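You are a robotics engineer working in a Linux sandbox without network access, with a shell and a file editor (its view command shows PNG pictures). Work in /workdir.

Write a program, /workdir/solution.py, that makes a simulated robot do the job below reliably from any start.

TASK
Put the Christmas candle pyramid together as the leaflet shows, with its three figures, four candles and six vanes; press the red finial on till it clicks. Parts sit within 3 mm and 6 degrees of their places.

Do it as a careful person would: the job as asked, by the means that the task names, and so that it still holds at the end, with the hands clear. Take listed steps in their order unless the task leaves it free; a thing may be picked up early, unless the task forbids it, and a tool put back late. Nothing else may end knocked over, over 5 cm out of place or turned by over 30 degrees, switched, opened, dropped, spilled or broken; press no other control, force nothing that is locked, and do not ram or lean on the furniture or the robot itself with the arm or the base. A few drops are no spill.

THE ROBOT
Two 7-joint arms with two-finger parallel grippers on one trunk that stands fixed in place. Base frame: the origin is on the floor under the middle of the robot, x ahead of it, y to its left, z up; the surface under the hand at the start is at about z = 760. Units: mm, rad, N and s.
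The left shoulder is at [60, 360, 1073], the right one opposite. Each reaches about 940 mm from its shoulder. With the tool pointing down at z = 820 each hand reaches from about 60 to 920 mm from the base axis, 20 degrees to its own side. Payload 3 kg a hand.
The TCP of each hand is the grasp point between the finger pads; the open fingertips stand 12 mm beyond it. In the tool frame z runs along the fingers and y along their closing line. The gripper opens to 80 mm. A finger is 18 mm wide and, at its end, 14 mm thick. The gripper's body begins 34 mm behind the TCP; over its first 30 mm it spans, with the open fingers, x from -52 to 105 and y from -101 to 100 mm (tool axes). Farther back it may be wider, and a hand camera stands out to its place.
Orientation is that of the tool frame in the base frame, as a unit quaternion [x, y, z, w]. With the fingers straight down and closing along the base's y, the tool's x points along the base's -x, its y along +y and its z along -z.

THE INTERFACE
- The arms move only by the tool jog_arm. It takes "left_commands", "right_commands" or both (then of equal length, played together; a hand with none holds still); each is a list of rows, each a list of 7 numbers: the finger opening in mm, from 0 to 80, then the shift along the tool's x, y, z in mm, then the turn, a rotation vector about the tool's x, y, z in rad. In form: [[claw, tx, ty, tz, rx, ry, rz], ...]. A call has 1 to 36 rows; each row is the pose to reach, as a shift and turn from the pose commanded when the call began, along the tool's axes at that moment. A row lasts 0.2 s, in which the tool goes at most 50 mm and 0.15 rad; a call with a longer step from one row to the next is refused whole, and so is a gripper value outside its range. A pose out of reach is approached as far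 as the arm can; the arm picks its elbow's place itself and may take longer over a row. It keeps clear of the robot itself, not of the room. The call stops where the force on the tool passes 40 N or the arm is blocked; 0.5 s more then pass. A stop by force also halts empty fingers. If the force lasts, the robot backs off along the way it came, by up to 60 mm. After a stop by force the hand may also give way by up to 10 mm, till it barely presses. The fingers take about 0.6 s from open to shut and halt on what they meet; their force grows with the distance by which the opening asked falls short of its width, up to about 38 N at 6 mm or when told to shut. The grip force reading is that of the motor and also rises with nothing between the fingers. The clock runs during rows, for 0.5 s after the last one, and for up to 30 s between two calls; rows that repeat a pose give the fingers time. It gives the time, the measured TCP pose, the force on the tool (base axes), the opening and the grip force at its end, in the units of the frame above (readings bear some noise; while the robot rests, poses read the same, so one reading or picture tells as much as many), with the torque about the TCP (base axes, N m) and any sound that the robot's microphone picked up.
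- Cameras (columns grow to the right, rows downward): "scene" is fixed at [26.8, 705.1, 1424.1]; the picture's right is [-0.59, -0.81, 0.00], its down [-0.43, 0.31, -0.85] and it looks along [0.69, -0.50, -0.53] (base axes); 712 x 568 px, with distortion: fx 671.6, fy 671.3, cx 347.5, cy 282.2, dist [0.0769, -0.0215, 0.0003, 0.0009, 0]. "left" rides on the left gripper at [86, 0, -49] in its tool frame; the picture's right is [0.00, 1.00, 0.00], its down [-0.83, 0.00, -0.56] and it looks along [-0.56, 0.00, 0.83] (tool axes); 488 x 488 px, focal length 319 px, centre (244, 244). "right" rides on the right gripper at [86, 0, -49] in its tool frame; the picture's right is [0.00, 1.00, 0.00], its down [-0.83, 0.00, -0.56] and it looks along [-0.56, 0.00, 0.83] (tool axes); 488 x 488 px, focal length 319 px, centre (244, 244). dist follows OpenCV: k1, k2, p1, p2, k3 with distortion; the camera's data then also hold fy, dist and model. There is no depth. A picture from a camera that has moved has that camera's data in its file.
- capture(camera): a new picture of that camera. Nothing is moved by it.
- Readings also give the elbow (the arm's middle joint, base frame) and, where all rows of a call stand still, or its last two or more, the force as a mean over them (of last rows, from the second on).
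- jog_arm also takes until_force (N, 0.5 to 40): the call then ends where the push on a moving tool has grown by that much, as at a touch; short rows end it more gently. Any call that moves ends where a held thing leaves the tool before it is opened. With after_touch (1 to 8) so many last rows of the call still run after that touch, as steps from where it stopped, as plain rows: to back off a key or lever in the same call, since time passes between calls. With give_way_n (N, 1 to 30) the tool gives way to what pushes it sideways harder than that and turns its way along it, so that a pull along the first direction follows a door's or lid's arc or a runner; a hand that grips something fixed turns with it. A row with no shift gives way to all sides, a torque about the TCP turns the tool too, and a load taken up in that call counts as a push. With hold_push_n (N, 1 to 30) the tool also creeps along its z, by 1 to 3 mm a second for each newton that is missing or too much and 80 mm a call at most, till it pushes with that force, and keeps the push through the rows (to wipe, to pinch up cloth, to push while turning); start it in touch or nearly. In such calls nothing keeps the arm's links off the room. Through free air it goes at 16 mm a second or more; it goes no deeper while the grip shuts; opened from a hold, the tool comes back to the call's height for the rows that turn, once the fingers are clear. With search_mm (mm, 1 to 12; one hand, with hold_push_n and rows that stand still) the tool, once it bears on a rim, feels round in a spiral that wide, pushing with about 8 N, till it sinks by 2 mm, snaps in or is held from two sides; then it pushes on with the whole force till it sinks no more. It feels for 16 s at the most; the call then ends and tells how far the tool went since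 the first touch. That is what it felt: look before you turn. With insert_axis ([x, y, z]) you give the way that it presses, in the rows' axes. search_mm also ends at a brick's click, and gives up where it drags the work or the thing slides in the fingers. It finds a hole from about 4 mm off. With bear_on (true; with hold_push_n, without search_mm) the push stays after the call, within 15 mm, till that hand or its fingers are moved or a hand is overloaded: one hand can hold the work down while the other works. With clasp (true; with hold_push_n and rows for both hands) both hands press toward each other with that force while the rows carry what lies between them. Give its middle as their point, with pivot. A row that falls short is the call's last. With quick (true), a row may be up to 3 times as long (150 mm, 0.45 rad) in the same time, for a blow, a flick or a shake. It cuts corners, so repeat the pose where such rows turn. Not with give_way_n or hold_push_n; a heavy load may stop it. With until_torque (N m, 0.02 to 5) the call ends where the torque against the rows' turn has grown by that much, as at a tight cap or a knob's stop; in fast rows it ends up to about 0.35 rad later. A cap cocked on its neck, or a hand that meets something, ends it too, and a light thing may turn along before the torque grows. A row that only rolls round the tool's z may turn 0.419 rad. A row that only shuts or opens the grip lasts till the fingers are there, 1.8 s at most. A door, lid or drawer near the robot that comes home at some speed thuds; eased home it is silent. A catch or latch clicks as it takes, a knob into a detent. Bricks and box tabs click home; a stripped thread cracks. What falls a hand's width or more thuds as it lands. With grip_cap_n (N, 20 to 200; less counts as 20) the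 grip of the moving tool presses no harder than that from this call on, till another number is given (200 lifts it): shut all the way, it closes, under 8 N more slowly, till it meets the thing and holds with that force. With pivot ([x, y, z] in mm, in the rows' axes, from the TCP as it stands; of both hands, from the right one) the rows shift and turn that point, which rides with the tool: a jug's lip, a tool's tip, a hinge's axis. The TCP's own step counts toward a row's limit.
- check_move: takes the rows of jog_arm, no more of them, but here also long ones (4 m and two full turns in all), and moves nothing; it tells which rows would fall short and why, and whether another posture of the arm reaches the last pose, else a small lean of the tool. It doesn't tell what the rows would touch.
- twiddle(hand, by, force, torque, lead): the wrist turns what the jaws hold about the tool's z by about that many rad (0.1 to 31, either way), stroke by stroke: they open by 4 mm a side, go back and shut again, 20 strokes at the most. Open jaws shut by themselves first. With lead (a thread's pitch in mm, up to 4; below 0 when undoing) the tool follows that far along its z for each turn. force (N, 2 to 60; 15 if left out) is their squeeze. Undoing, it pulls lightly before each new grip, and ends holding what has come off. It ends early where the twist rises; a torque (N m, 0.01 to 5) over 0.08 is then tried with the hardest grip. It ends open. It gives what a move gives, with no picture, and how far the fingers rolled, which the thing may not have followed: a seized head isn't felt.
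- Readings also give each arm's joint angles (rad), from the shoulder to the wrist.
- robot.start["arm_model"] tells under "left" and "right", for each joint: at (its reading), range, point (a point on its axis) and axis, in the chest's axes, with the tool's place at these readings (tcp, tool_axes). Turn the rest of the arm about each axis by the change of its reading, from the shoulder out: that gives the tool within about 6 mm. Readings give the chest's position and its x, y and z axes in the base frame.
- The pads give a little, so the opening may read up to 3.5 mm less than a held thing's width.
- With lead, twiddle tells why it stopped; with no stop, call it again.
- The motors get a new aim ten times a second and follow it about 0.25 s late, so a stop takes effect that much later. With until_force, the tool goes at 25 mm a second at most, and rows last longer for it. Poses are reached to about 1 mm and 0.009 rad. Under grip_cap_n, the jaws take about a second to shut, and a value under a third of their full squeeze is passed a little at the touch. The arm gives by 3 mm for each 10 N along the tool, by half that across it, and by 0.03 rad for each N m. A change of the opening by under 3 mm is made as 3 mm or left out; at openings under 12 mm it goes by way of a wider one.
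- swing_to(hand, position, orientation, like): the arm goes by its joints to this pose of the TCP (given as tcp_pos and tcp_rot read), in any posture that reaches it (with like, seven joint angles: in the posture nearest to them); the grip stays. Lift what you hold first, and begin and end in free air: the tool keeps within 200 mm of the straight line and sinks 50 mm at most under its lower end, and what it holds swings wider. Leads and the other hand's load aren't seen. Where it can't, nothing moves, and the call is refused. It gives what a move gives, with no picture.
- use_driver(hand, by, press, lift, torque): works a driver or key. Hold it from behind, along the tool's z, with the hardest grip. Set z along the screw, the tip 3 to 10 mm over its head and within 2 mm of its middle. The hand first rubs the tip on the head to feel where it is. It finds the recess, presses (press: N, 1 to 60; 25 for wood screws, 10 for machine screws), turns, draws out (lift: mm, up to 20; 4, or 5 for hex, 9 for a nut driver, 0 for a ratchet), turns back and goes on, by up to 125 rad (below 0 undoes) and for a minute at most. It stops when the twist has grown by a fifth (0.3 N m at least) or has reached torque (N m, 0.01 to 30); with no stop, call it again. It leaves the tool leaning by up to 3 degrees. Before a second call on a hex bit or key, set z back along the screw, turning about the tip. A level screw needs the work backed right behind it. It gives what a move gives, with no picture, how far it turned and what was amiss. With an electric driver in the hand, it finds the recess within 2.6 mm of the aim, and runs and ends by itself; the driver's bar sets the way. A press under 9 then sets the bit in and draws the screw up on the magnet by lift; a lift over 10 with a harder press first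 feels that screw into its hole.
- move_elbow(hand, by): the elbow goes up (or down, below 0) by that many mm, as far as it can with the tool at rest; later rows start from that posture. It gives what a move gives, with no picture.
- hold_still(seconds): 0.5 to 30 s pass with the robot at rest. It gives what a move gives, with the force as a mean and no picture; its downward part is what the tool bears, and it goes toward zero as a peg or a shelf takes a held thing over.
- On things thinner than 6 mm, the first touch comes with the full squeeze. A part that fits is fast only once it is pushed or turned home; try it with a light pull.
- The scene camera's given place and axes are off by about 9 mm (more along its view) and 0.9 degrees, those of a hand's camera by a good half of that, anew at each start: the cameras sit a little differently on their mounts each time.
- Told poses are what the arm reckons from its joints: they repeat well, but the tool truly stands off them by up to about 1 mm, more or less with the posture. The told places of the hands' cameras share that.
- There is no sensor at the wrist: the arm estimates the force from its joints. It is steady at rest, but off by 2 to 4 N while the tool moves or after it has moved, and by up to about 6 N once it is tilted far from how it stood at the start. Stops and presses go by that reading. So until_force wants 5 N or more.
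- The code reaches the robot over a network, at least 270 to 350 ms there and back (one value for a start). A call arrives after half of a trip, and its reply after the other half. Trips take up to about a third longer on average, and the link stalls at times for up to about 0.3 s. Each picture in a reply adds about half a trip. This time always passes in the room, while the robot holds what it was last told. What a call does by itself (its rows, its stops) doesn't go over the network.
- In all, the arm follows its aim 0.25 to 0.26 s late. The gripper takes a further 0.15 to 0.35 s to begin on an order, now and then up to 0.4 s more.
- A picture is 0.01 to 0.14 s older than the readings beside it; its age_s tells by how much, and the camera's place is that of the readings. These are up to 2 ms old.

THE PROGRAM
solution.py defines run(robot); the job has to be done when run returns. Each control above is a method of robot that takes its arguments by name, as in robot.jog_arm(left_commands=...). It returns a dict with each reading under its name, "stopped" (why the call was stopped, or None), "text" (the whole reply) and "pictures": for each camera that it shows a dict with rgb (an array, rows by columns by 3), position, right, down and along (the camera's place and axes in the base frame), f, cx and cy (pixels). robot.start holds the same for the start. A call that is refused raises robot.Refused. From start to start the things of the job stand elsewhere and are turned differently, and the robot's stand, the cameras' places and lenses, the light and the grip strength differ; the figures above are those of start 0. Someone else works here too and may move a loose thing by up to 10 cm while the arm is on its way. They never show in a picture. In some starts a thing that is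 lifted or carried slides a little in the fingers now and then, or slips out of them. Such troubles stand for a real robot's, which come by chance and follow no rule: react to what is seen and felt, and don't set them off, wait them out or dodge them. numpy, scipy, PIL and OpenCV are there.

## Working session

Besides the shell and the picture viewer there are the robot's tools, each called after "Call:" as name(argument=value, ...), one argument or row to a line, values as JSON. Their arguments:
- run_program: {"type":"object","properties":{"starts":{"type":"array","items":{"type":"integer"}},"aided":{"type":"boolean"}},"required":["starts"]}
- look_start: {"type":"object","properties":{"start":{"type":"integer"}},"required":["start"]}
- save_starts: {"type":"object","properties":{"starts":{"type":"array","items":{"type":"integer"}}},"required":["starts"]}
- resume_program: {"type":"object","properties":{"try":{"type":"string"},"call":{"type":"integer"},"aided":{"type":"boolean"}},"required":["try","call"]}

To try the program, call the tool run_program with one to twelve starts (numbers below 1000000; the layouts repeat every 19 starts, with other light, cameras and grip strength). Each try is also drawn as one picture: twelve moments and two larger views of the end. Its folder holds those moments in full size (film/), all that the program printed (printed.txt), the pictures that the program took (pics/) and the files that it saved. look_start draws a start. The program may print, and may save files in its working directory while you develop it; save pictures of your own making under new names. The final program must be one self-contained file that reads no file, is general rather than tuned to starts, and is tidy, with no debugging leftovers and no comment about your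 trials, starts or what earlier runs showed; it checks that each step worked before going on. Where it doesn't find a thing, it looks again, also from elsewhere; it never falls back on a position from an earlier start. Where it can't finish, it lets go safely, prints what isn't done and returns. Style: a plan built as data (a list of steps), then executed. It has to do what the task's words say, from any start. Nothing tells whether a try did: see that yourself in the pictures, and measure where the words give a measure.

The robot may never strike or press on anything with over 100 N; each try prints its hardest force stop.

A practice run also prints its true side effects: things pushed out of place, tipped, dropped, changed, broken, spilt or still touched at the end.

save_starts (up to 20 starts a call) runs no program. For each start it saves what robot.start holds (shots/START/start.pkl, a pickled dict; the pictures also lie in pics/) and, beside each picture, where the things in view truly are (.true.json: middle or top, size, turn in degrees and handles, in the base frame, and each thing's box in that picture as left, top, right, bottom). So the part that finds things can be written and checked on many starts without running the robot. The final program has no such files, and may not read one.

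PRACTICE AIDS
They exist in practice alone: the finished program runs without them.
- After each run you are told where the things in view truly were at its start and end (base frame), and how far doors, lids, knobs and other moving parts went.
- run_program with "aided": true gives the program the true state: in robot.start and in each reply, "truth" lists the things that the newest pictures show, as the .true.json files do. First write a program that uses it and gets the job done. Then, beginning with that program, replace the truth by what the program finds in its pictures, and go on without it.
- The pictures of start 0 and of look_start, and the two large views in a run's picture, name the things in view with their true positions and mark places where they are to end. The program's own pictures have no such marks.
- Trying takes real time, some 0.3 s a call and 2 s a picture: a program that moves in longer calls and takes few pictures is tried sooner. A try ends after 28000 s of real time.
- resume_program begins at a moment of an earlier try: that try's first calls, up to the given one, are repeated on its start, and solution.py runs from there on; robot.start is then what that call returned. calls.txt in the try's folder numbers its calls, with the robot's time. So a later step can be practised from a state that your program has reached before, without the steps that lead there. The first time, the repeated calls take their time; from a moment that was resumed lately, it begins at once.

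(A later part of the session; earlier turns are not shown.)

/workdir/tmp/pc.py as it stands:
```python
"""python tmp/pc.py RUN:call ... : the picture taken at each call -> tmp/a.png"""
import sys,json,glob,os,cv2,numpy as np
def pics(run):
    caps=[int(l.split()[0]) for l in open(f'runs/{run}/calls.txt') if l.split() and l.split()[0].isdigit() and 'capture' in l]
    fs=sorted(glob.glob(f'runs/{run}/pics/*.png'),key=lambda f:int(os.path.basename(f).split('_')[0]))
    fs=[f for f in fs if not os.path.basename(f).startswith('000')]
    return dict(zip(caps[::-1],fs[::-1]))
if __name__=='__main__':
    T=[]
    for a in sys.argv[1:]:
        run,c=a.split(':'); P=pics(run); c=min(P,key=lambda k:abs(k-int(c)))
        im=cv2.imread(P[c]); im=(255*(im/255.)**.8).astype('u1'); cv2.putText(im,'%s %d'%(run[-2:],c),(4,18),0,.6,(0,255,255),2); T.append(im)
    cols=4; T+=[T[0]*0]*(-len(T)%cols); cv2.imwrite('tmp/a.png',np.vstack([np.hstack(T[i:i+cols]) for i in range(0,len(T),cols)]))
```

View /workdir/tmp/a.png

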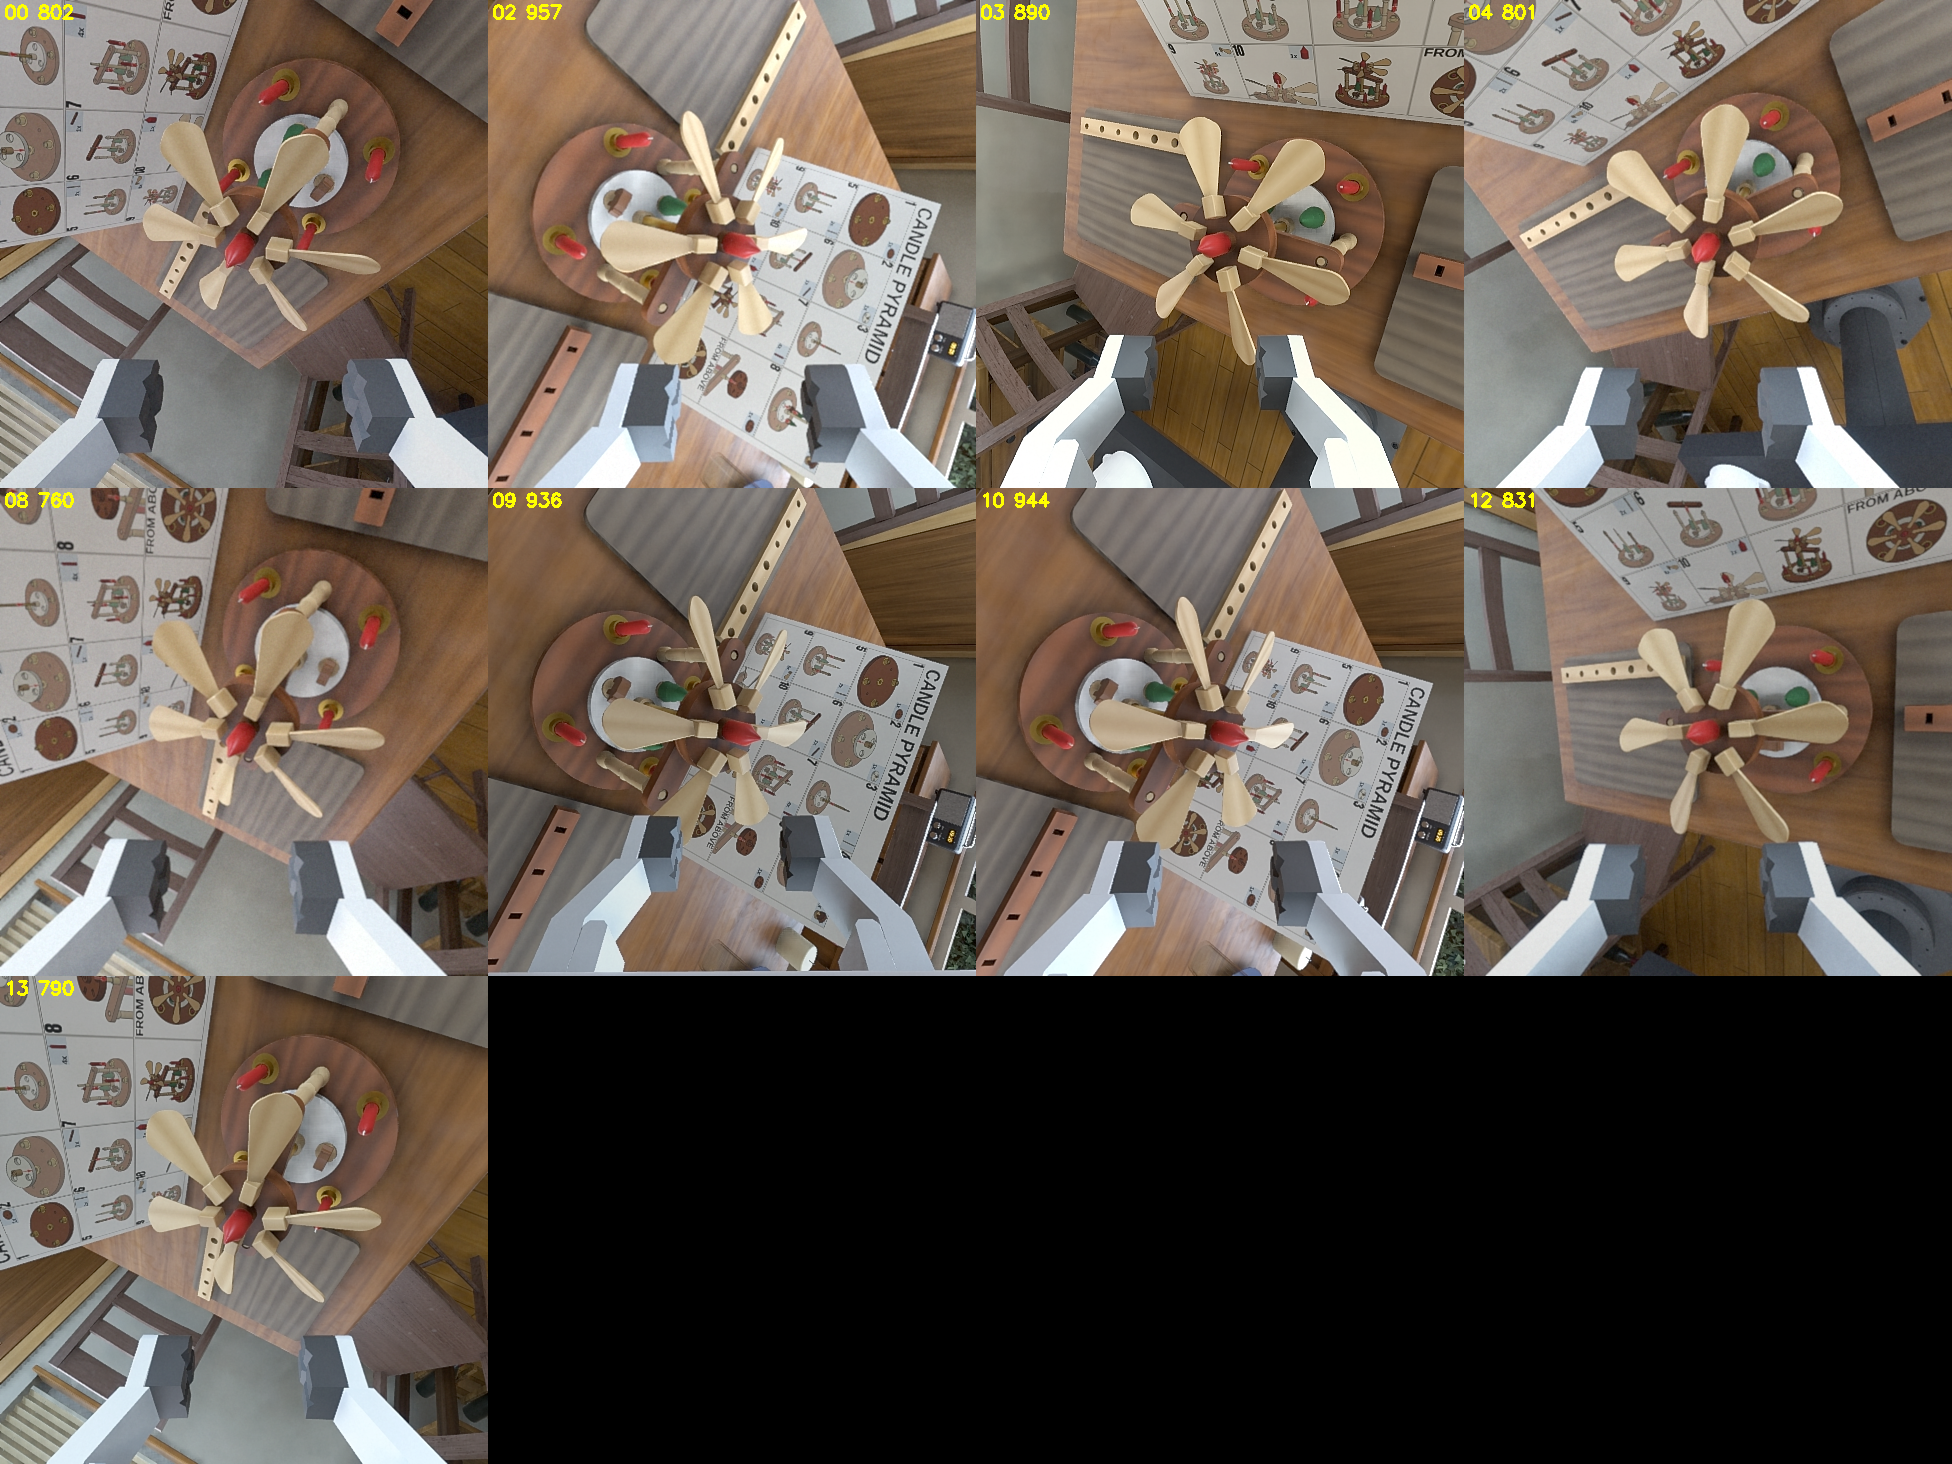

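```bash
cd /workdir; grep -n "PRINT" runs/037_start109/log.txt | cut -c1-140; a=$(grep -n "PRINT" runs/037_start109/log.txt | sed -n 1p | cut -d: -f1); b=$(grep -n "PRINT" runs/037_start109/log.txt | sed -n 10p | cut -d: -f1); sed -n "$((a-6)),$((b+16))p" runs/037_start109/log.txt | grep -v "swing" | cut -c1-230 | sed 's/stopped in row.*the force on the tool changed.*/FORCE/' | head -150
```

```text
521: 594  1306s PRINT put a vane on the hub: the vane lies otherwise than planned for
699: 772  1721s PRINT put a vane on the hub: the vane could not be picked up as it seemed to lie
714: 779  1764s PRINT put a vane on the hub: the fingers stopped 12 mm short and 23 mm wide at the vane
728: 785  1786s PRINT put a vane on the hub: the fingers stopped 11 mm short and 28 mm wide at the vane
742: 791  1810s PRINT put a vane on the hub: the fingers stopped 17 mm short and 25 mm wide at the vane
756: 797  1832s PRINT put a vane on the hub: the fingers stopped 14 mm short and 25 mm wide at the vane
770: 803  1849s PRINT put a vane on the hub: the fingers stopped 15 mm short and 29 mm wide at the vane
784: 809  1868s PRINT put a vane on the hub: the fingers stopped 13 mm short and 29 mm wide at the vane
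798: 815  1886s PRINT put a vane on the hub: the fingers stopped 14 mm short and 25 mm wide at the vane
812: 821  1913s PRINT put a vane on the hub: the fingers stopped 9 mm short and 30 mm wide at the vane
863: 865  2001s PRINT put a finial on the spindle: the finial is not where it was
965: 950  2192s PRINT ALL STEPS DONE
966: 950  2192s PRINT calls 950 sim 2192.3 real 3935 cpu 439 MB 567
 590  1294s   track vane  0.81 n3 [796.2  101.44 954.38] yaw -35.3 tilt 5.2 on host [15.51 26.41 17.5  -1.98  2.75 60.05]
 590  1294s choose vane cost 7.6 [ 639.19 -170.24  773.83] yaw 166.6 tilt 62.4 r[w18 o34 at [ 2 -7 24] lean 32 az 259]  -> r[w18 o24 at [ 2 -7 24] lean 28 az 177]
 593  1304s   track vane  0.72 n3 [ 639.8  -168.65  775.33] yaw 166.3 tilt 74.2
 594  1306s     r jog_arm 1  tcp [ 629.9 -211.9  831.1] F [ 1.   2.6 -0.3] w 29.6 
 594  1306s PRINT put a vane on the hub: the vane lies otherwise than planned for
 594  1306s choose vane cost 7.8 [ 728.47 -389.33  767.04] yaw 161.2 tilt 74.9 r[w18 o34 at [ 2 -7 24] lean 45 az 255]  -> r[w18 o24 at [ 2 -7 24] lean 28 az 177]
 597  1313s   track vane  0.84 n2 [ 729.03 -389.23  766.52] yaw 161.3 tilt 75.7
 598  1316s     r jog_arm 4  tcp [ 717.3 -423.9  794.3] F [ 1.9  0.5 -0.4] w 34.8 
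 599  1316s   track vane  0.85 n2 [ 728.96 -389.08  765.93] yaw 161.4 tilt 75.7
 600  1319s     r jog_arm 5 {'until_force': 10} tcp [ 721.2 -408.8  778.3] F [0.7 1.1 1.5] w 34.8 
 601  1321s     r jog_arm 1  tcp [ 721.2 -408.9  778.3] F [0.8 1.  1.7] w 18.1 
 602  1323s     r jog_arm 5  tcp [ 720.5 -409.3  817.2] F [0.9 0.2 0.5] w 18.1 
 603  1323s   track vane  0.77 n2 in hand [ 0.    0.06 -0.82 -0.17  0.77 -0.1 ]
 603  1323s choose vane cost 3.7 [ 728.85 -389.71  805.84] yaw 161.0 tilt 75.3 inhand  -> r[w19 o29 at [ 2 -7 23] lean 29 az 176]
 613  1348s   track vane  0.8 n2 in hand [ 0.03 -0.12 -0.82 -0.29  0.62 -0.18] on host [30.41 -1.73 80.76  0.02  0.22  0.22]
 614  1354s     r jog_arm 12 {'until_force': 10} tcp [763.6  88.8 995.9] F [-0.6  0.2 -0.7] w 18.1 
 616  1354s   track vane  0.78 n2 in hand [-0.03 -0.13 -0.73 -0.26  0.61 -0.2 ] on host [29.73  0.5  35.15  0.01  0.18  0.45]
 617  1358s     r jog_arm 4 {'until_force': 10} tcp [762.6  88.4 995.8] F [ 0.1  1.2 -0.8] w 18.1 
 619  1358s   track vane  0.78 n2 in hand [-0.07 -0.14 -0.73 -0.26  0.61 -0.15] on host [30.22 -0.35 35.47  0.37 -0.16 -0.13]
 620  1363s     r jog_arm 11 {'until_force': 7} tcp [762.6  89.1 977.2] F [0.4 0.3 0.4] w 18.1 
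 622  1363s   track vane  0.83 n2 in hand [-0.02 -0.08 -0.79 -0.26  0.63 -0.15] on host [29.9  -0.33 16.74 -0.76 -0.56 -0.05]
 623  1370s     r jog_arm 7  tcp [ 739.7   91.3 1019.5] F [ 1.2 -0.2  0.1] w 29.2 
 625  1370s   track vane  0.83 n2 [766.85  89.36 954.42] yaw -96.9 tilt 4.9 on host [30.18 -0.09 17.3  -0.83  2.75 -0.61]
 625  1370s choose vane cost 8.4 [ 855.22 -163.59  777.07] yaw 167.4 tilt 89.6 r[w33 o49 at [ 4 -8  2] lean 21 az 166] => l[w2 o18 at [58  3 13] lean 99 az 130] -> l[w2 o18 at [58  3 13] lean 58 az 114]
 628  1383s   track vane  0.84 n2 [ 855.19 -163.02  777.14] yaw 167.6 tilt 89.9
 629  1386s     r jog_arm 5  tcp [ 844.6 -162.7  806. ] F [-1.   1.  -1.2] w 49.2 
 630  1386s   track vane  0.85 n2 [ 855.31 -162.99  777.18] yaw 167.7 tilt 89.8
 631  1389s     r jog_arm 5 {'until_force': 10} tcp [ 852.3 -164.7  785.9] F [-0.3  0.6  0.2] w 49.2 
 632  1392s     r jog_arm 1  tcp [ 852.3 -164.6  786.1] F [-0.2  0.6  0.2] w 30.7 
 633  1394s     r jog_arm 5  tcp [ 852.4 -165.   836.3] F [ 0.5  0.5 -2.3] w 30.7 
 634  1394s   track vane  0.75 n5 in hand [ 0.84  0.66 -0.51  0.27 -0.92  0.37]
 634  1394s choose vane cost 6.0 [ 854.74 -161.84  828.97] yaw 167.1 tilt 89.5 inhand => l[w2 o18 at [58  3 13] lean 99 az 130] -> l[w2 o18 at [58  3 13] lean 58 az 114]
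 639  1404s     l jog_arm 1  tcp [ 800.5  205.2 1006.2] F [-0.1  0.3 -6.5] w 17.4 
 643  1410s   track vane  0.77 n3 in hand [ 1.34  0.55 -0.88  0.51 -0.55  0.66]
 644  1415s     l jog_arm 5  tcp [611.3 -25.7 930.5] F [-0.1 -2.6 -3.2] w 17.4 
 645  1415s   track vane  0.75 n2 in hand [ 1.35  0.56 -0.91  0.49 -0.57  0.65]
 646  1418s     l jog_arm 5 {'until_force': 10} tcp [626.7 -43.2 935.1] F [-2.4 -0.8 -2.5] w 17.4 
 647  1420s     l jog_arm 1  tcp [626.7 -43.  935.2] F [-1.9 -0.3 -2.1] w 1.5 
 648  1423s     r jog_arm 9  tcp [ 648.3 -106.4  920.1] F [0.1 1.2 1.2] w 47.7 
 649  1423s   track vane  0.6 n12 in hand [-0.24 -0.25  1.96  2.24  0.78  0.03]
 649  1423s choose vane cost 0.7 [642.09 -54.42 877.44] yaw 92.8 tilt 89.1 inhand  -> l[w2 o18 at [58  5 14] lean 56 az 115]
 658  1442s   track vane  0.65 n12 in hand [ 1.    0.26 -0.73 -0.66 -0.41 -0.69] on host [-18.59  22.64  82.9    2.05   3.31 121.4 ]
 659  1451s     l jog_arm 12 {'until_force': 10} tcp [851.4 155.7 987.4] F [-1.7  1.4 -4.8] w 1.5 
 661  1451s   track vane  0.63 n12 in hand [ 0.95  0.26 -0.59 -0.63 -0.49 -0.57] on host [-14.74  25.93  35.49  -0.04   0.13 120.35]
 662  1468s     l jog_arm 11 {'until_force': 7} tcp [852.1 156.4 967.9] F [ 0.5 -1.5 -2.9] w 1.5 
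 664  1468s   track vane  0.73 n2 in hand [ 1.14  0.23 -0.94 -0.63 -0.46 -0.62] on host [-15.1   25.99  16.58   1.36   0.14 119.09]
 665  1473s     l jog_arm 8  tcp [832.9 198.8 998.2] F [-0.4 -0.4 -3.7] w 18.5 
 667  1473s   track vane  0.77 n2 [798.9  131.41 954.98] yaw 24.6 tilt 4.4 on host [-15.03  26.37  17.37  -2.25   1.73 120.02]
 667  1473s choose vane cost 13.1 [ 639.8  -168.65  775.33] yaw 166.3 tilt 74.2 r[w18 o34 at [ 2 -7 24] lean 44 az 257] => l[w2 o18 at [58  3 13] lean 40 az 120] -> l[w2 o18 at [58  3 13] lean 58 az 175]
 668  1479s     r jog_arm 1  tcp [ 778.8   13.4 1010.6] F [1.5 2.  1.2] w 34.8 
 671  1483s   track vane  0.83 n2 [ 640.43 -169.46  775.92] yaw 165.3 tilt 75.1
 672  1486s     r jog_arm 3  tcp [ 629.9 -204.8  804.6] F [ 1.1 -0.2  2. ] w 34.8 
 673  1486s   track vane  0.83 n2 [ 640.45 -169.68  777.43] yaw 165.2 tilt 75.1
 674  1490s     r jog_arm 5 {'until_force': 10} tcp [ 633.5 -190.2  790.5] F [0.1 1.9 1.7] w 34.8 
 675  1491s     r jog_arm 1  tcp [ 633.3 -190.2  790.2] F [-0.1  1.7  2.3] w 17.8 
 676  1493s     r jog_arm 4  tcp [ 632.7 -189.4  819.8] F [1.2 1.5 0.7] w 17.8 
 677  1493s   track vane  0.78 n2 in hand [-1.18  0.31  0.94  1.21  1.17  0.15]
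 677  1493s choose vane cost 6.6 [ 639.75 -168.82  806.08] yaw 166.9 tilt 75.4 inhand => l[w2 o18 at [59  3 13] lean 43 az 97] -> l[w2 o18 at [59  3 13] lean 59 az 157]
 689  1515s   track vane  0.69 n3 in hand [-3.21  0.08  3.49  0.2  -2.11  0.8 ]
 690  1520s     l jog_arm 6  tcp [ 678.9 -122.2  891.4] F [ 0.4  0.7 -3.3] w 18.5 
 691  1520s   track vane  0.68 n3 in hand [-3.12  0.05  3.44  0.12 -2.16  0.7 ]
 692  1523s     l jog_arm 5 {'until_force': 10} tcp [ 681.5 -137.2  874.6] F [-0.9  0.6 -4.3] w 18.5 
 693  1525s     l jog_arm 1  tcp [ 681.3 -137.2  874.8] F [-1.3  0.8 -4.4] w 1.5 
 694  1528s     r jog_arm 11  tcp [ 675.  -238.4  937.7] F [-0.1  2.2  0.5] w 34.8 
 695  1528s   track vane  0.71 n12 in hand [ 0.64 -0.11 -0.29  0.52 -0.69  0.09]
 695  1528s choose vane cost 0.9 [ 629.81 -163.8   860.41] yaw 29.9 tilt 21.6 inhand  -> l[w2 o18 at [59  3 13] lean 58 az 156]
 703  1543s   track vane  0.67 n12 in hand [ 0.88 -0.07 -0.35  0.64 -0.56  0.06] on host [-32.27  -2.1   81.91  -0.33   0.73 179.91]
 704  1557s     l jog_arm 12 {'until_force': 10} tcp [778.1 207.4 989.2] F [ 0.7 -0.6 -0.9] w 1.5 
 706  1557s   track vane  0.63 n12 in hand [ 0.87 -0.1  -0.35  0.55 -0.46  0.14] on host [-30.48  -0.54  35.57   0.04   0.23 179.85]
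 707  1564s     l jog_arm 4 {'until_force': 10} tcp [778.5 206.5 989. ] F [-1.2 -0.8 -1. ] w 1.5 
 709  1564s   track vane  0.63 n12 in hand [ 0.82  0.23 -0.26 -0.7  -0.69 -0.54] on host [ -29.63    0.1    35.      0.06   -2.51 -179.78]
 710  1571s     l jog_arm 4 {'until_force': 10} tcp [778.  207.4 989.4] F [ 0.9 -1.  -1.2] w 1.5 
 712  1571s   track vane  0.64 n12 in hand [ 0.9  -0.11 -0.37  0.49 -0.51  0.1 ] on host [-30.03  -0.39  35.66  -0.16  -1.83 179.84]
 713  1578s     l jog_arm 4 {'until_force': 10} tcp [778.6 207.5 988.7] F [ 0.2 -1.7 -0.7] w 1.5 
 715  1578s   track vane  0.63 n12 in hand [ 0.91 -0.11 -0.35  0.53 -0.72  0.17] on host [ -30.29    0.74   34.8    -0.18    0.67 -179.59]
 716  1584s     l jog_arm 4 {'until_force': 10} tcp [778.8 207.6 989.2] F [-0.1 -1.2 -1.6] w 1.5 
 718  1584s   track vane  0.64 n12 in hand [ 0.87 -0.1  -0.32  0.54 -0.45  0.14] on host [-30.34   0.04  35.8   -0.73  -0.04 179.66]
 719  1592s     l jog_arm 11 {'until_force': 7} tcp [778.1 207.5 970.4] F [-0.1 -1.3 -0.5] w 1.5 
 721  1592s   track vane  0.76 n2 in hand [ 0.89 -0.11 -0.35  0.62 -0.41  0.11] on host [-29.46  -0.17  16.96   1.34  -0.34 179.77]
 722  1598s     l jog_arm 9  tcp [ 724.9  229.9 1005.3] F [ 0.1 -2.4 -1.9] w 18.5 
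 724  1598s   track vane  0.72 n12 [774.67 149.5  955.71] yaw 84.4 tilt 3.9 on host [ -30.24    0.03   17.25    5.04   -1.01 -179.88]
 724  1598s choose NONE ['[ 897.58 -293.83  767.36] yaw 77.6 tilt 73.4', '[ 796.93 -272.99  775.8 ] yaw -105.8 tilt 86.4']
 724  1598s choose NONE ['[ 897.58 -293.83  767.36] yaw 77.6 tilt 73.4', '[ 796.93 -272.99  775.8 ] yaw -105.8 tilt 86.4']
 724  1598s choose NONE ['[ 897.58 -293.83  767.36] yaw 77.6 tilt 73.4', '[ 796.93 -272.99  775.8 ] yaw -105.8 tilt 86.4']
 724  1598s choose NONE ['[ 897.58 -293.83  767.36] yaw 77.6 tilt 73.4', '[ 796.93 -272.99  775.8 ] yaw -105.8 tilt 86.4']
 724  1598s choose NONE ['[ 897.58 -293.83  767.36] yaw 77.6 tilt 73.4', '[ 796.93 -272.99  775.8 ] yaw -105.8 tilt 86.4']
 724  1598s choose NONE ['[ 897.58 -293.83  767.36] yaw 77.6 tilt 73.4', '[ 796.93 -272.99  775.8 ] yaw -105.8 tilt 86.4']
 724  1598s choose vane cost 12.8 [ 897.58 -293.83  767.36] yaw 77.6 tilt 73.4 r[w20 o36 at [  1 -11  21] lean 33 az 180] => l[w2 o18 at [59  3 13] lean 52 az 149] -> l[w2 o18 at [59  3 13] lean 60 az 218]
 727  1615s   track vane  0.85 n2 [ 898.32 -294.32  767.54] yaw 78.3 tilt 75.5
 728  1619s     r jog_arm 5  tcp [ 869.3 -291.   801.8] F [-0.2  0.3  0.6] w 34.8 
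 729  1619s   track vane  0.85 n2 [ 898.39 -294.22  767.18] yaw 78.4 tilt 75.7
 730  1622s     r jog_arm 5 {'until_force': 10} tcp [ 881.  -289.9  782.4] F [-0.9  1.3  0.5] w 34.8 
 731  1624s     r jog_arm 1  tcp [ 881.1 -290.1  782.3] F [-0.7  1.3  0.7] w 17.8 
 732  1626s     r jog_arm 4  tcp [ 880.3 -289.9  819.7] F [ 0.  -0.3 -0.7] w 17.8 
 733  1626s   track vane  0.8 n3 in hand [ 4.26  0.57  1.31  4.82 -1.26 -8.37]
 733  1626s choose vane cost 7.2 [ 901.98 -291.68  804.93] yaw 87.4 tilt 72.6 inhand => l[w2 o18 at [60  3 13] lean 48 az 139] -> l[w2 o18 at [60  3 13] lean 63 az 201]
 741  1644s   track vane  0.73 n2 in hand [ 3.78  0.46  1.71  4.97 -1.49 -7.89]
 742  1648s     l jog_arm 6  tcp [ 635.6 -111.4  909.9] F [-2.1 -2.  -2.7] w 18.5 
 743  1648s   track vane  0.73 n2 in hand [ 3.66  0.38  1.55  4.79 -1.44 -7.78]
 744  1652s     l jog_arm 5 {'until_force': 10} tcp [ 647.4 -121.9  894.6] F [-0.4 -1.2 -0.8] w 18.5 
 745  1654s     l jog_arm 1  tcp [ 647.3 -121.8  894.8] F [-0.4 -0.7 -1.4] w 1.5 
 746  1657s     r jog_arm 10  tcp [ 688.  -219.8  932.9] F [1.2 2.2 1.2] w 34.8 
 747  1657s   track vane  0.82 n2 in hand [-0.49  0.12  0.19  0.06 -0.76  0.17]
 747  1657s choose vane cost 1.5 [ 630.57 -168.6   858.31] yaw 68.6 tilt 23.5 inhand  -> l[w2 o18 at [60  3 13] lean 63 az 202]
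 755  1670s   track vane  0.82 n4 in hand [-0.94  0.16  0.61  0.06  0.69  0.11] on host [ -14.82  -27.71   80.77   -0.75   -1.13 -118.79]
 756  1679s     l jog_arm 12 {'until_force': 10} tcp [697.6 169.3 990.5] F [-0.2 -2.9  3.1] w 1.5 
 758  1679s   track vane  0.78 n2 in hand [-0.66  0.23  0.49 -0.18  0.42  0.03] on host [ -15.06  -26.21   35.38    0.      0.08 -119.77]
 759  1684s     l jog_arm 11 {'until_force': 7} tcp [698.8 169.6 970.8] F [ 0.2 -0.8  1.4] w 1.5 
 761  1684s   track vane  0.84 n2 in hand [-0.64  0.22  0.38 -0.14 -0.11  0.01] on host [ -14.46  -25.75   16.95    0.01    0.09 -120.97]
 762  1690s     l jog_arm 9  tcp [ 643.3  148.1 1001.5] F [ 0.3 -2.   0.3] w 18.5 
 764  1690s   track vane  0.72 n12 [746.33 138.82 955.56] yaw 143.1 tilt 2.7 on host [ -14.95  -26.56   17.34    2.51    1.69 -120.15]
 764  1690s choose NONE ['[ 796.93 -272.99  775.8 ] yaw -105.8 tilt 86.4']
 764  1690s choose NONE ['[ 796.93 -272.99  775.8 ] yaw -105.8 tilt 86.4']
 764  1690s choose NONE ['[ 796.93 -272.99  775.8 ] yaw -105.8 tilt 86.4']
 764  1690s choose NONE ['[ 796.93 -272.99  775.8 ] yaw -105.8 tilt 86.4']
 764  1690s choose NONE ['[ 796.93 -272.99  775.8 ] yaw -105.8 tilt 86.4']
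 764  1690s choose NONE ['[ 796.93 -272.99  775.8 ] yaw -105.8 tilt 86.4']
 764  1690s choose NONE ['[ 796.93 -272.99  775.8 ] yaw -105.8 tilt 86.4']
 764  1690s choose_any None
 772  1721s seek vane [('1.08', [792, -310, 781], 75)]
 772  1721s PRINT put a vane on the hub: the vane could not be picked up as it seemed to lie
 772  1721s choose NONE ['[ 797.33 -273.23  777.08] yaw -103.3 tilt 74.7']
 772  1721s choose NONE ['[ 797.33 -273.23  777.08] yaw -103.3 tilt 74.7']
 772  1721s choose NONE ['[ 797.33 -273.23  777.08] yaw -103.3 tilt 74.7']
 772  1721s choose NONE ['[ 797.33 -273.23  777.08] yaw -103.3 tilt 74.7']
 772  1721s choose NONE ['[ 797.33 -273.23  777.08] yaw -103.3 tilt 74.7']
 772  1721s choose NONE ['[ 797.33 -273.23  777.08] yaw -103.3 tilt 74.7']
 772  1721s choose vane cost 7.7 [ 797.33 -273.23  777.08] yaw -103.3 tilt 74.7 r[w2 o23 at [ 67 -15   5] lean 28 az 202] => l[w12 o28 at [ 5  0 15] lean 45 az 150] -> l[w12 o28 at [ 5  0 15] lean 0 az 81]
 773  1753s     r jog_arm 1  tcp [ 821.8 -408.6  933.3] F [0.  2.9 0.1] w 22.9 
 775  1756s   track vane  0.85 n2 [ 796.84 -273.83  776.47] yaw -103.4 tilt 75.5
 776  1758s     r jog_arm 4  tcp [ 773.4 -340.6  817.2] F [-0.1  1.8  0.8] w 22.9 
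 777  1758s   track vane  0.85 n2 [ 796.86 -273.7   776.49] yaw -103.3 tilt 75.5
 778  1761s     r jog_arm 5 {'until_force': 10} tcp [ 778.9 -338.9  807.9] F [-1.2  1.3  2.9] w 22.6 STOP FORCE
 779  1764s     r jog_arm 7  tcp [ 753.1 -348.9  857.4] F [ 0.2  2.6 -0.5] w 22.9 
 779  1764s PRINT put a vane on the hub: the fingers stopped 12 mm short and 23 mm wide at the vane
 779  1764s choose NONE ['[ 796.86 -273.7   776.49] yaw -103.3 tilt 75.5']
 779  1764s choose NONE ['[ 796.86 -273.7   776.49] yaw -103.3 tilt 75.5']
 779  1764s choose NONE ['[ 796.86 -273.7   776.49] yaw -103.3 tilt 75.5']
 779  1764s choose NONE ['[ 796.86 -273.7   776.49] yaw -103.3 tilt 75.5']
 779  1764s choose NONE ['[ 796.86 -273.7   776.49] yaw -103.3 tilt 75.5']
 779  1764s choose NONE ['[ 796.86 -273.7   776.49] yaw -103.3 tilt 75.5']
 779  1764s choose vane cost 7.8 [ 796.86 -273.7   776.49] yaw -103.3 tilt 75.5 r[w2 o27 at [ 66 -14   7] lean 19 az 153] => l[w12 o28 at [ 5  0 16] lean 89 az 93] -> l[w12 o28 at [ 5  0 15] lean 0 az 81]
 781  1778s   track vane  0.88 n2 [ 798.07 -272.84  776.37] yaw -103.1 tilt 75.2
 782  1780s     r jog_arm 4  tcp [ 780.5 -333.   817.8] F [-0.6  0.7 -0.6] w 27.8 
 783  1780s   track vane  0.9 n2 [ 798.2  -272.88  776.26] yaw -103.1 tilt 75.2
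 784  1784s     r jog_arm 5 {'until_force': 10} tcp [ 784.7 -334.7  806.7] F [-1.2  1.1  2.6] w 27.8 STOP FORCE
 785  1786s     r jog_arm 6  tcp [ 770.1 -328.3  851.1] F [-0.1  1.1 -1.1] w 27.8 
 785  1786s PRINT put a vane on the hub: the fingers stopped 11 mm short and 28 mm wide at the vane
 785  1786s choose NONE ['[ 798.2  -272.88  776.26] yaw -103.1 tilt 75.2']
 785  1786s choose NONE ['[ 798.2  -272.88  776.26] yaw -103.1 tilt 75.2']
```

```bash
cd /workdir; sed -n "742,835p" runs/037_start109/log.txt | grep -v "swing\|NONE" | cut -c1-230 | sed 's/stopped in row.*the force on the tool changed.*/FORCE/'; grep "seek vane rack\|seek mat" runs/037_start109/log.txt; ./py tmp/pc.py 037_start109:770 037_start109:772 037_start109:775 037_start109:777 037_start109:783 037_start109:789 037_start109:819 037_start109:825
```

```text
 791  1810s PRINT put a vane on the hub: the fingers stopped 17 mm short and 25 mm wide at the vane
 791  1810s choose vane cost 8.1 [ 798.52 -272.84  776.54] yaw -102.7 tilt 75.3 r[w2 o26 at [ 51 -15   6] lean 17 az 186] => l[w12 o28 at [ 5  0 16] lean 85 az 120] -> l[w12 o28 at [ 5  0 15] lean 0 az 81]
 793  1823s   track vane  0.69 n3 [ 801.82 -269.72  774.94] yaw -103.5 tilt 74.5
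 794  1826s     r jog_arm 5  tcp [ 785.6 -319.5  813.2] F [0.4 0.3 0.4] w 24.8 
 795  1826s   track vane  0.65 n3 [ 801.45 -270.18  775.72] yaw -103.4 tilt 73.8
 796  1829s     r jog_arm 5 {'until_force': 10} tcp [ 788.7 -318.8  806.4] F [ 1.4  0.  -0.4] w 24.8 STOP FORCE
 797  1832s     r jog_arm 6  tcp [ 774.7 -320.5  850.7] F [-0.6  1.1 -0.6] w 24.8 
 797  1832s PRINT put a vane on the hub: the fingers stopped 14 mm short and 25 mm wide at the vane
 797  1832s choose vane cost 8.4 [ 801.45 -270.18  775.72] yaw -103.4 tilt 73.8 r[w2 o29 at [ 67 -12   8] lean 17 az 149] => l[w12 o28 at [ 5  0 16] lean 77 az 70] -> l[w12 o28 at [ 5  0 15] lean 0 az 81]
 799  1840s   track vane  0.71 n3 [ 803.05 -269.87  775.44] yaw -103.2 tilt 73.8
 800  1844s     r jog_arm 4  tcp [ 786.6 -332.3  812.4] F [-0.1  0.1  0. ] w 28.9 
 801  1844s   track vane  0.69 n3 [ 803.05 -269.68  775.37] yaw -103.2 tilt 73.8
 802  1846s     r jog_arm 5 {'until_force': 10} tcp [ 788.2 -332.7  806.2] F [-0.9  0.2  0.6] w 28.9 STOP FORCE
 803  1849s     r jog_arm 6  tcp [ 777.5 -325.9  846.6] F [-0.7  0.6 -1.5] w 28.9 
 803  1849s PRINT put a vane on the hub: the fingers stopped 15 mm short and 29 mm wide at the vane
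 803  1849s choose vane cost 8.7 [ 803.05 -269.68  775.37] yaw -103.2 tilt 73.8 r[w2 o28 at [ 49 -16   6] lean 34 az 245] => l[w12 o28 at [ 5  0 16] lean 73 az 177] -> l[w12 o28 at [ 5  0 15] lean 0 az 81]
 805  1860s   track vane  0.82 n2 [ 803.01 -270.57  776.42] yaw -101.9 tilt 75.1
 806  1862s     r jog_arm 5  tcp [ 789.3 -329.3  812.9] F [ 0.9 -1.6  1.1] w 28.9 
 807  1862s   track vane  0.82 n2 [ 803.36 -270.45  776.21] yaw -102.5 tilt 75.4
 808  1866s     r jog_arm 5 {'until_force': 10} tcp [ 792.7 -324.5  807.4] F [0.5 1.3 0.2] w 28.9 STOP FORCE
 809  1868s     r jog_arm 7  tcp [ 778.5 -351.5  849.3] F [ 0.8  1.3 -1.1] w 28.9 
 809  1868s PRINT put a vane on the hub: the fingers stopped 13 mm short and 29 mm wide at the vane
 809  1868s choose vane cost 8.0 [ 803.36 -270.45  776.21] yaw -102.5 tilt 75.4 r[w2 o25 at [ 36 -13   9] lean 25 az 227] => l[w2 o18 at [61  1 12] lean 40 az 89] -> l[w2 o18 at [61  1 12] lean 82 az 216]
 811  1878s   track vane  0.82 n2 [ 804.55 -269.78  776.99] yaw -101.9 tilt 75.4
 812  1881s     r jog_arm 4  tcp [ 795.7 -311.8  814.4] F [0.4 1.8 1.1] w 24.8 
 813  1881s   track vane  0.74 n2 [ 804.4  -269.67  777.67] yaw -102.0 tilt 75.4
 814  1884s     r jog_arm 5 {'until_force': 10} tcp [ 798.7 -308.6  806.8] F [0.8 1.8 0.8] w 24.8 STOP FORCE
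 815  1886s     r jog_arm 6  tcp [ 784.9 -324.2  848. ] F [0.4 0.1 0.6] w 24.8 
 815  1886s PRINT put a vane on the hub: the fingers stopped 14 mm short and 25 mm wide at the vane
 815  1886s choose vane cost 8.1 [ 804.4  -269.67  777.67] yaw -102.0 tilt 75.4 r[w2 o30 at [ 70 -11   8] lean 22 az 235] => l[w12 o28 at [ 5  0 16] lean 65 az 125] -> l[w12 o28 at [ 5  0 15] lean 0 az 81]
 817  1905s   track vane  0.85 n2 [ 805.82 -270.2   776.37] yaw -102.4 tilt 75.5
 818  1908s     r jog_arm 4  tcp [ 791.8 -345.   815. ] F [0.7 0.3 0.7] w 30.0 
 819  1908s   track vane  0.88 n2 [ 805.92 -269.51  776.05] yaw -102.3 tilt 75.4
 820  1911s     r jog_arm 5 {'until_force': 10} tcp [ 795.5 -340.   802.5] F [0.6 2.2 0.3] w 30.0 STOP FORCE
 821  1913s     r jog_arm 6  tcp [ 784.  -355.5  845.7] F [ 1.8  1.3 -0.2] w 30.0 
 821  1913s PRINT put a vane on the hub: the fingers stopped 9 mm short and 30 mm wide at the vane
 821  1913s choose vane cost 8.1 [ 805.92 -269.51  776.05] yaw -102.3 tilt 75.4 r[w2 o23 at [ 75 -16   6] lean 56 az 253] => l[w12 o28 at [ 5  0 15] lean 62 az 177] -> l[w12 o28 at [ 5  0 15] lean 0 az 81]
 823  1926s   track vane  0.84 n2 [ 807.39 -268.6   776.13] yaw -101.7 tilt 75.3
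 824  1930s     r jog_arm 5  tcp [ 788.9 -357.9  811.1] F [2.1 1.4 2.8] w 23.7 
 825  1930s   track vane  0.84 n2 [ 807.48 -268.26  776.01] yaw -101.6 tilt 75.2
 826  1933s     r jog_arm 5 {'until_force': 10} tcp [ 794.7 -341.9  800.3] F [-3.  -1.   5.3] w 24.1 
 827  1934s     r jog_arm 1  tcp [ 797.  -341.7  804.5] F [ 4.   1.1 12.9] w 1.5 
 828  1937s     r jog_arm 9  tcp [ 791.6 -341.3  860. ] F [1.3 1.6 0.5] w 1.1 
 829  1937s   track vane  0.77 n3 in hand [-3.91  0.16  8.09  0.61  4.    0.69]
 829  1937s choose vane cost 1.2 [ 794.53 -263.64  832.85] yaw -93.5 tilt 100.0 inhand  -> r[w2 o18 at [ 80 -22  -1] lean 106 az 175]
  98   195s seek mat [('0.99', [750, 424, 765], 0)]
  98   195s seek vane rack [('0.85', [756, -145, 778], 0)]
 134   333s seek mat [('0.97', [735, -185, 765], 0)]
```

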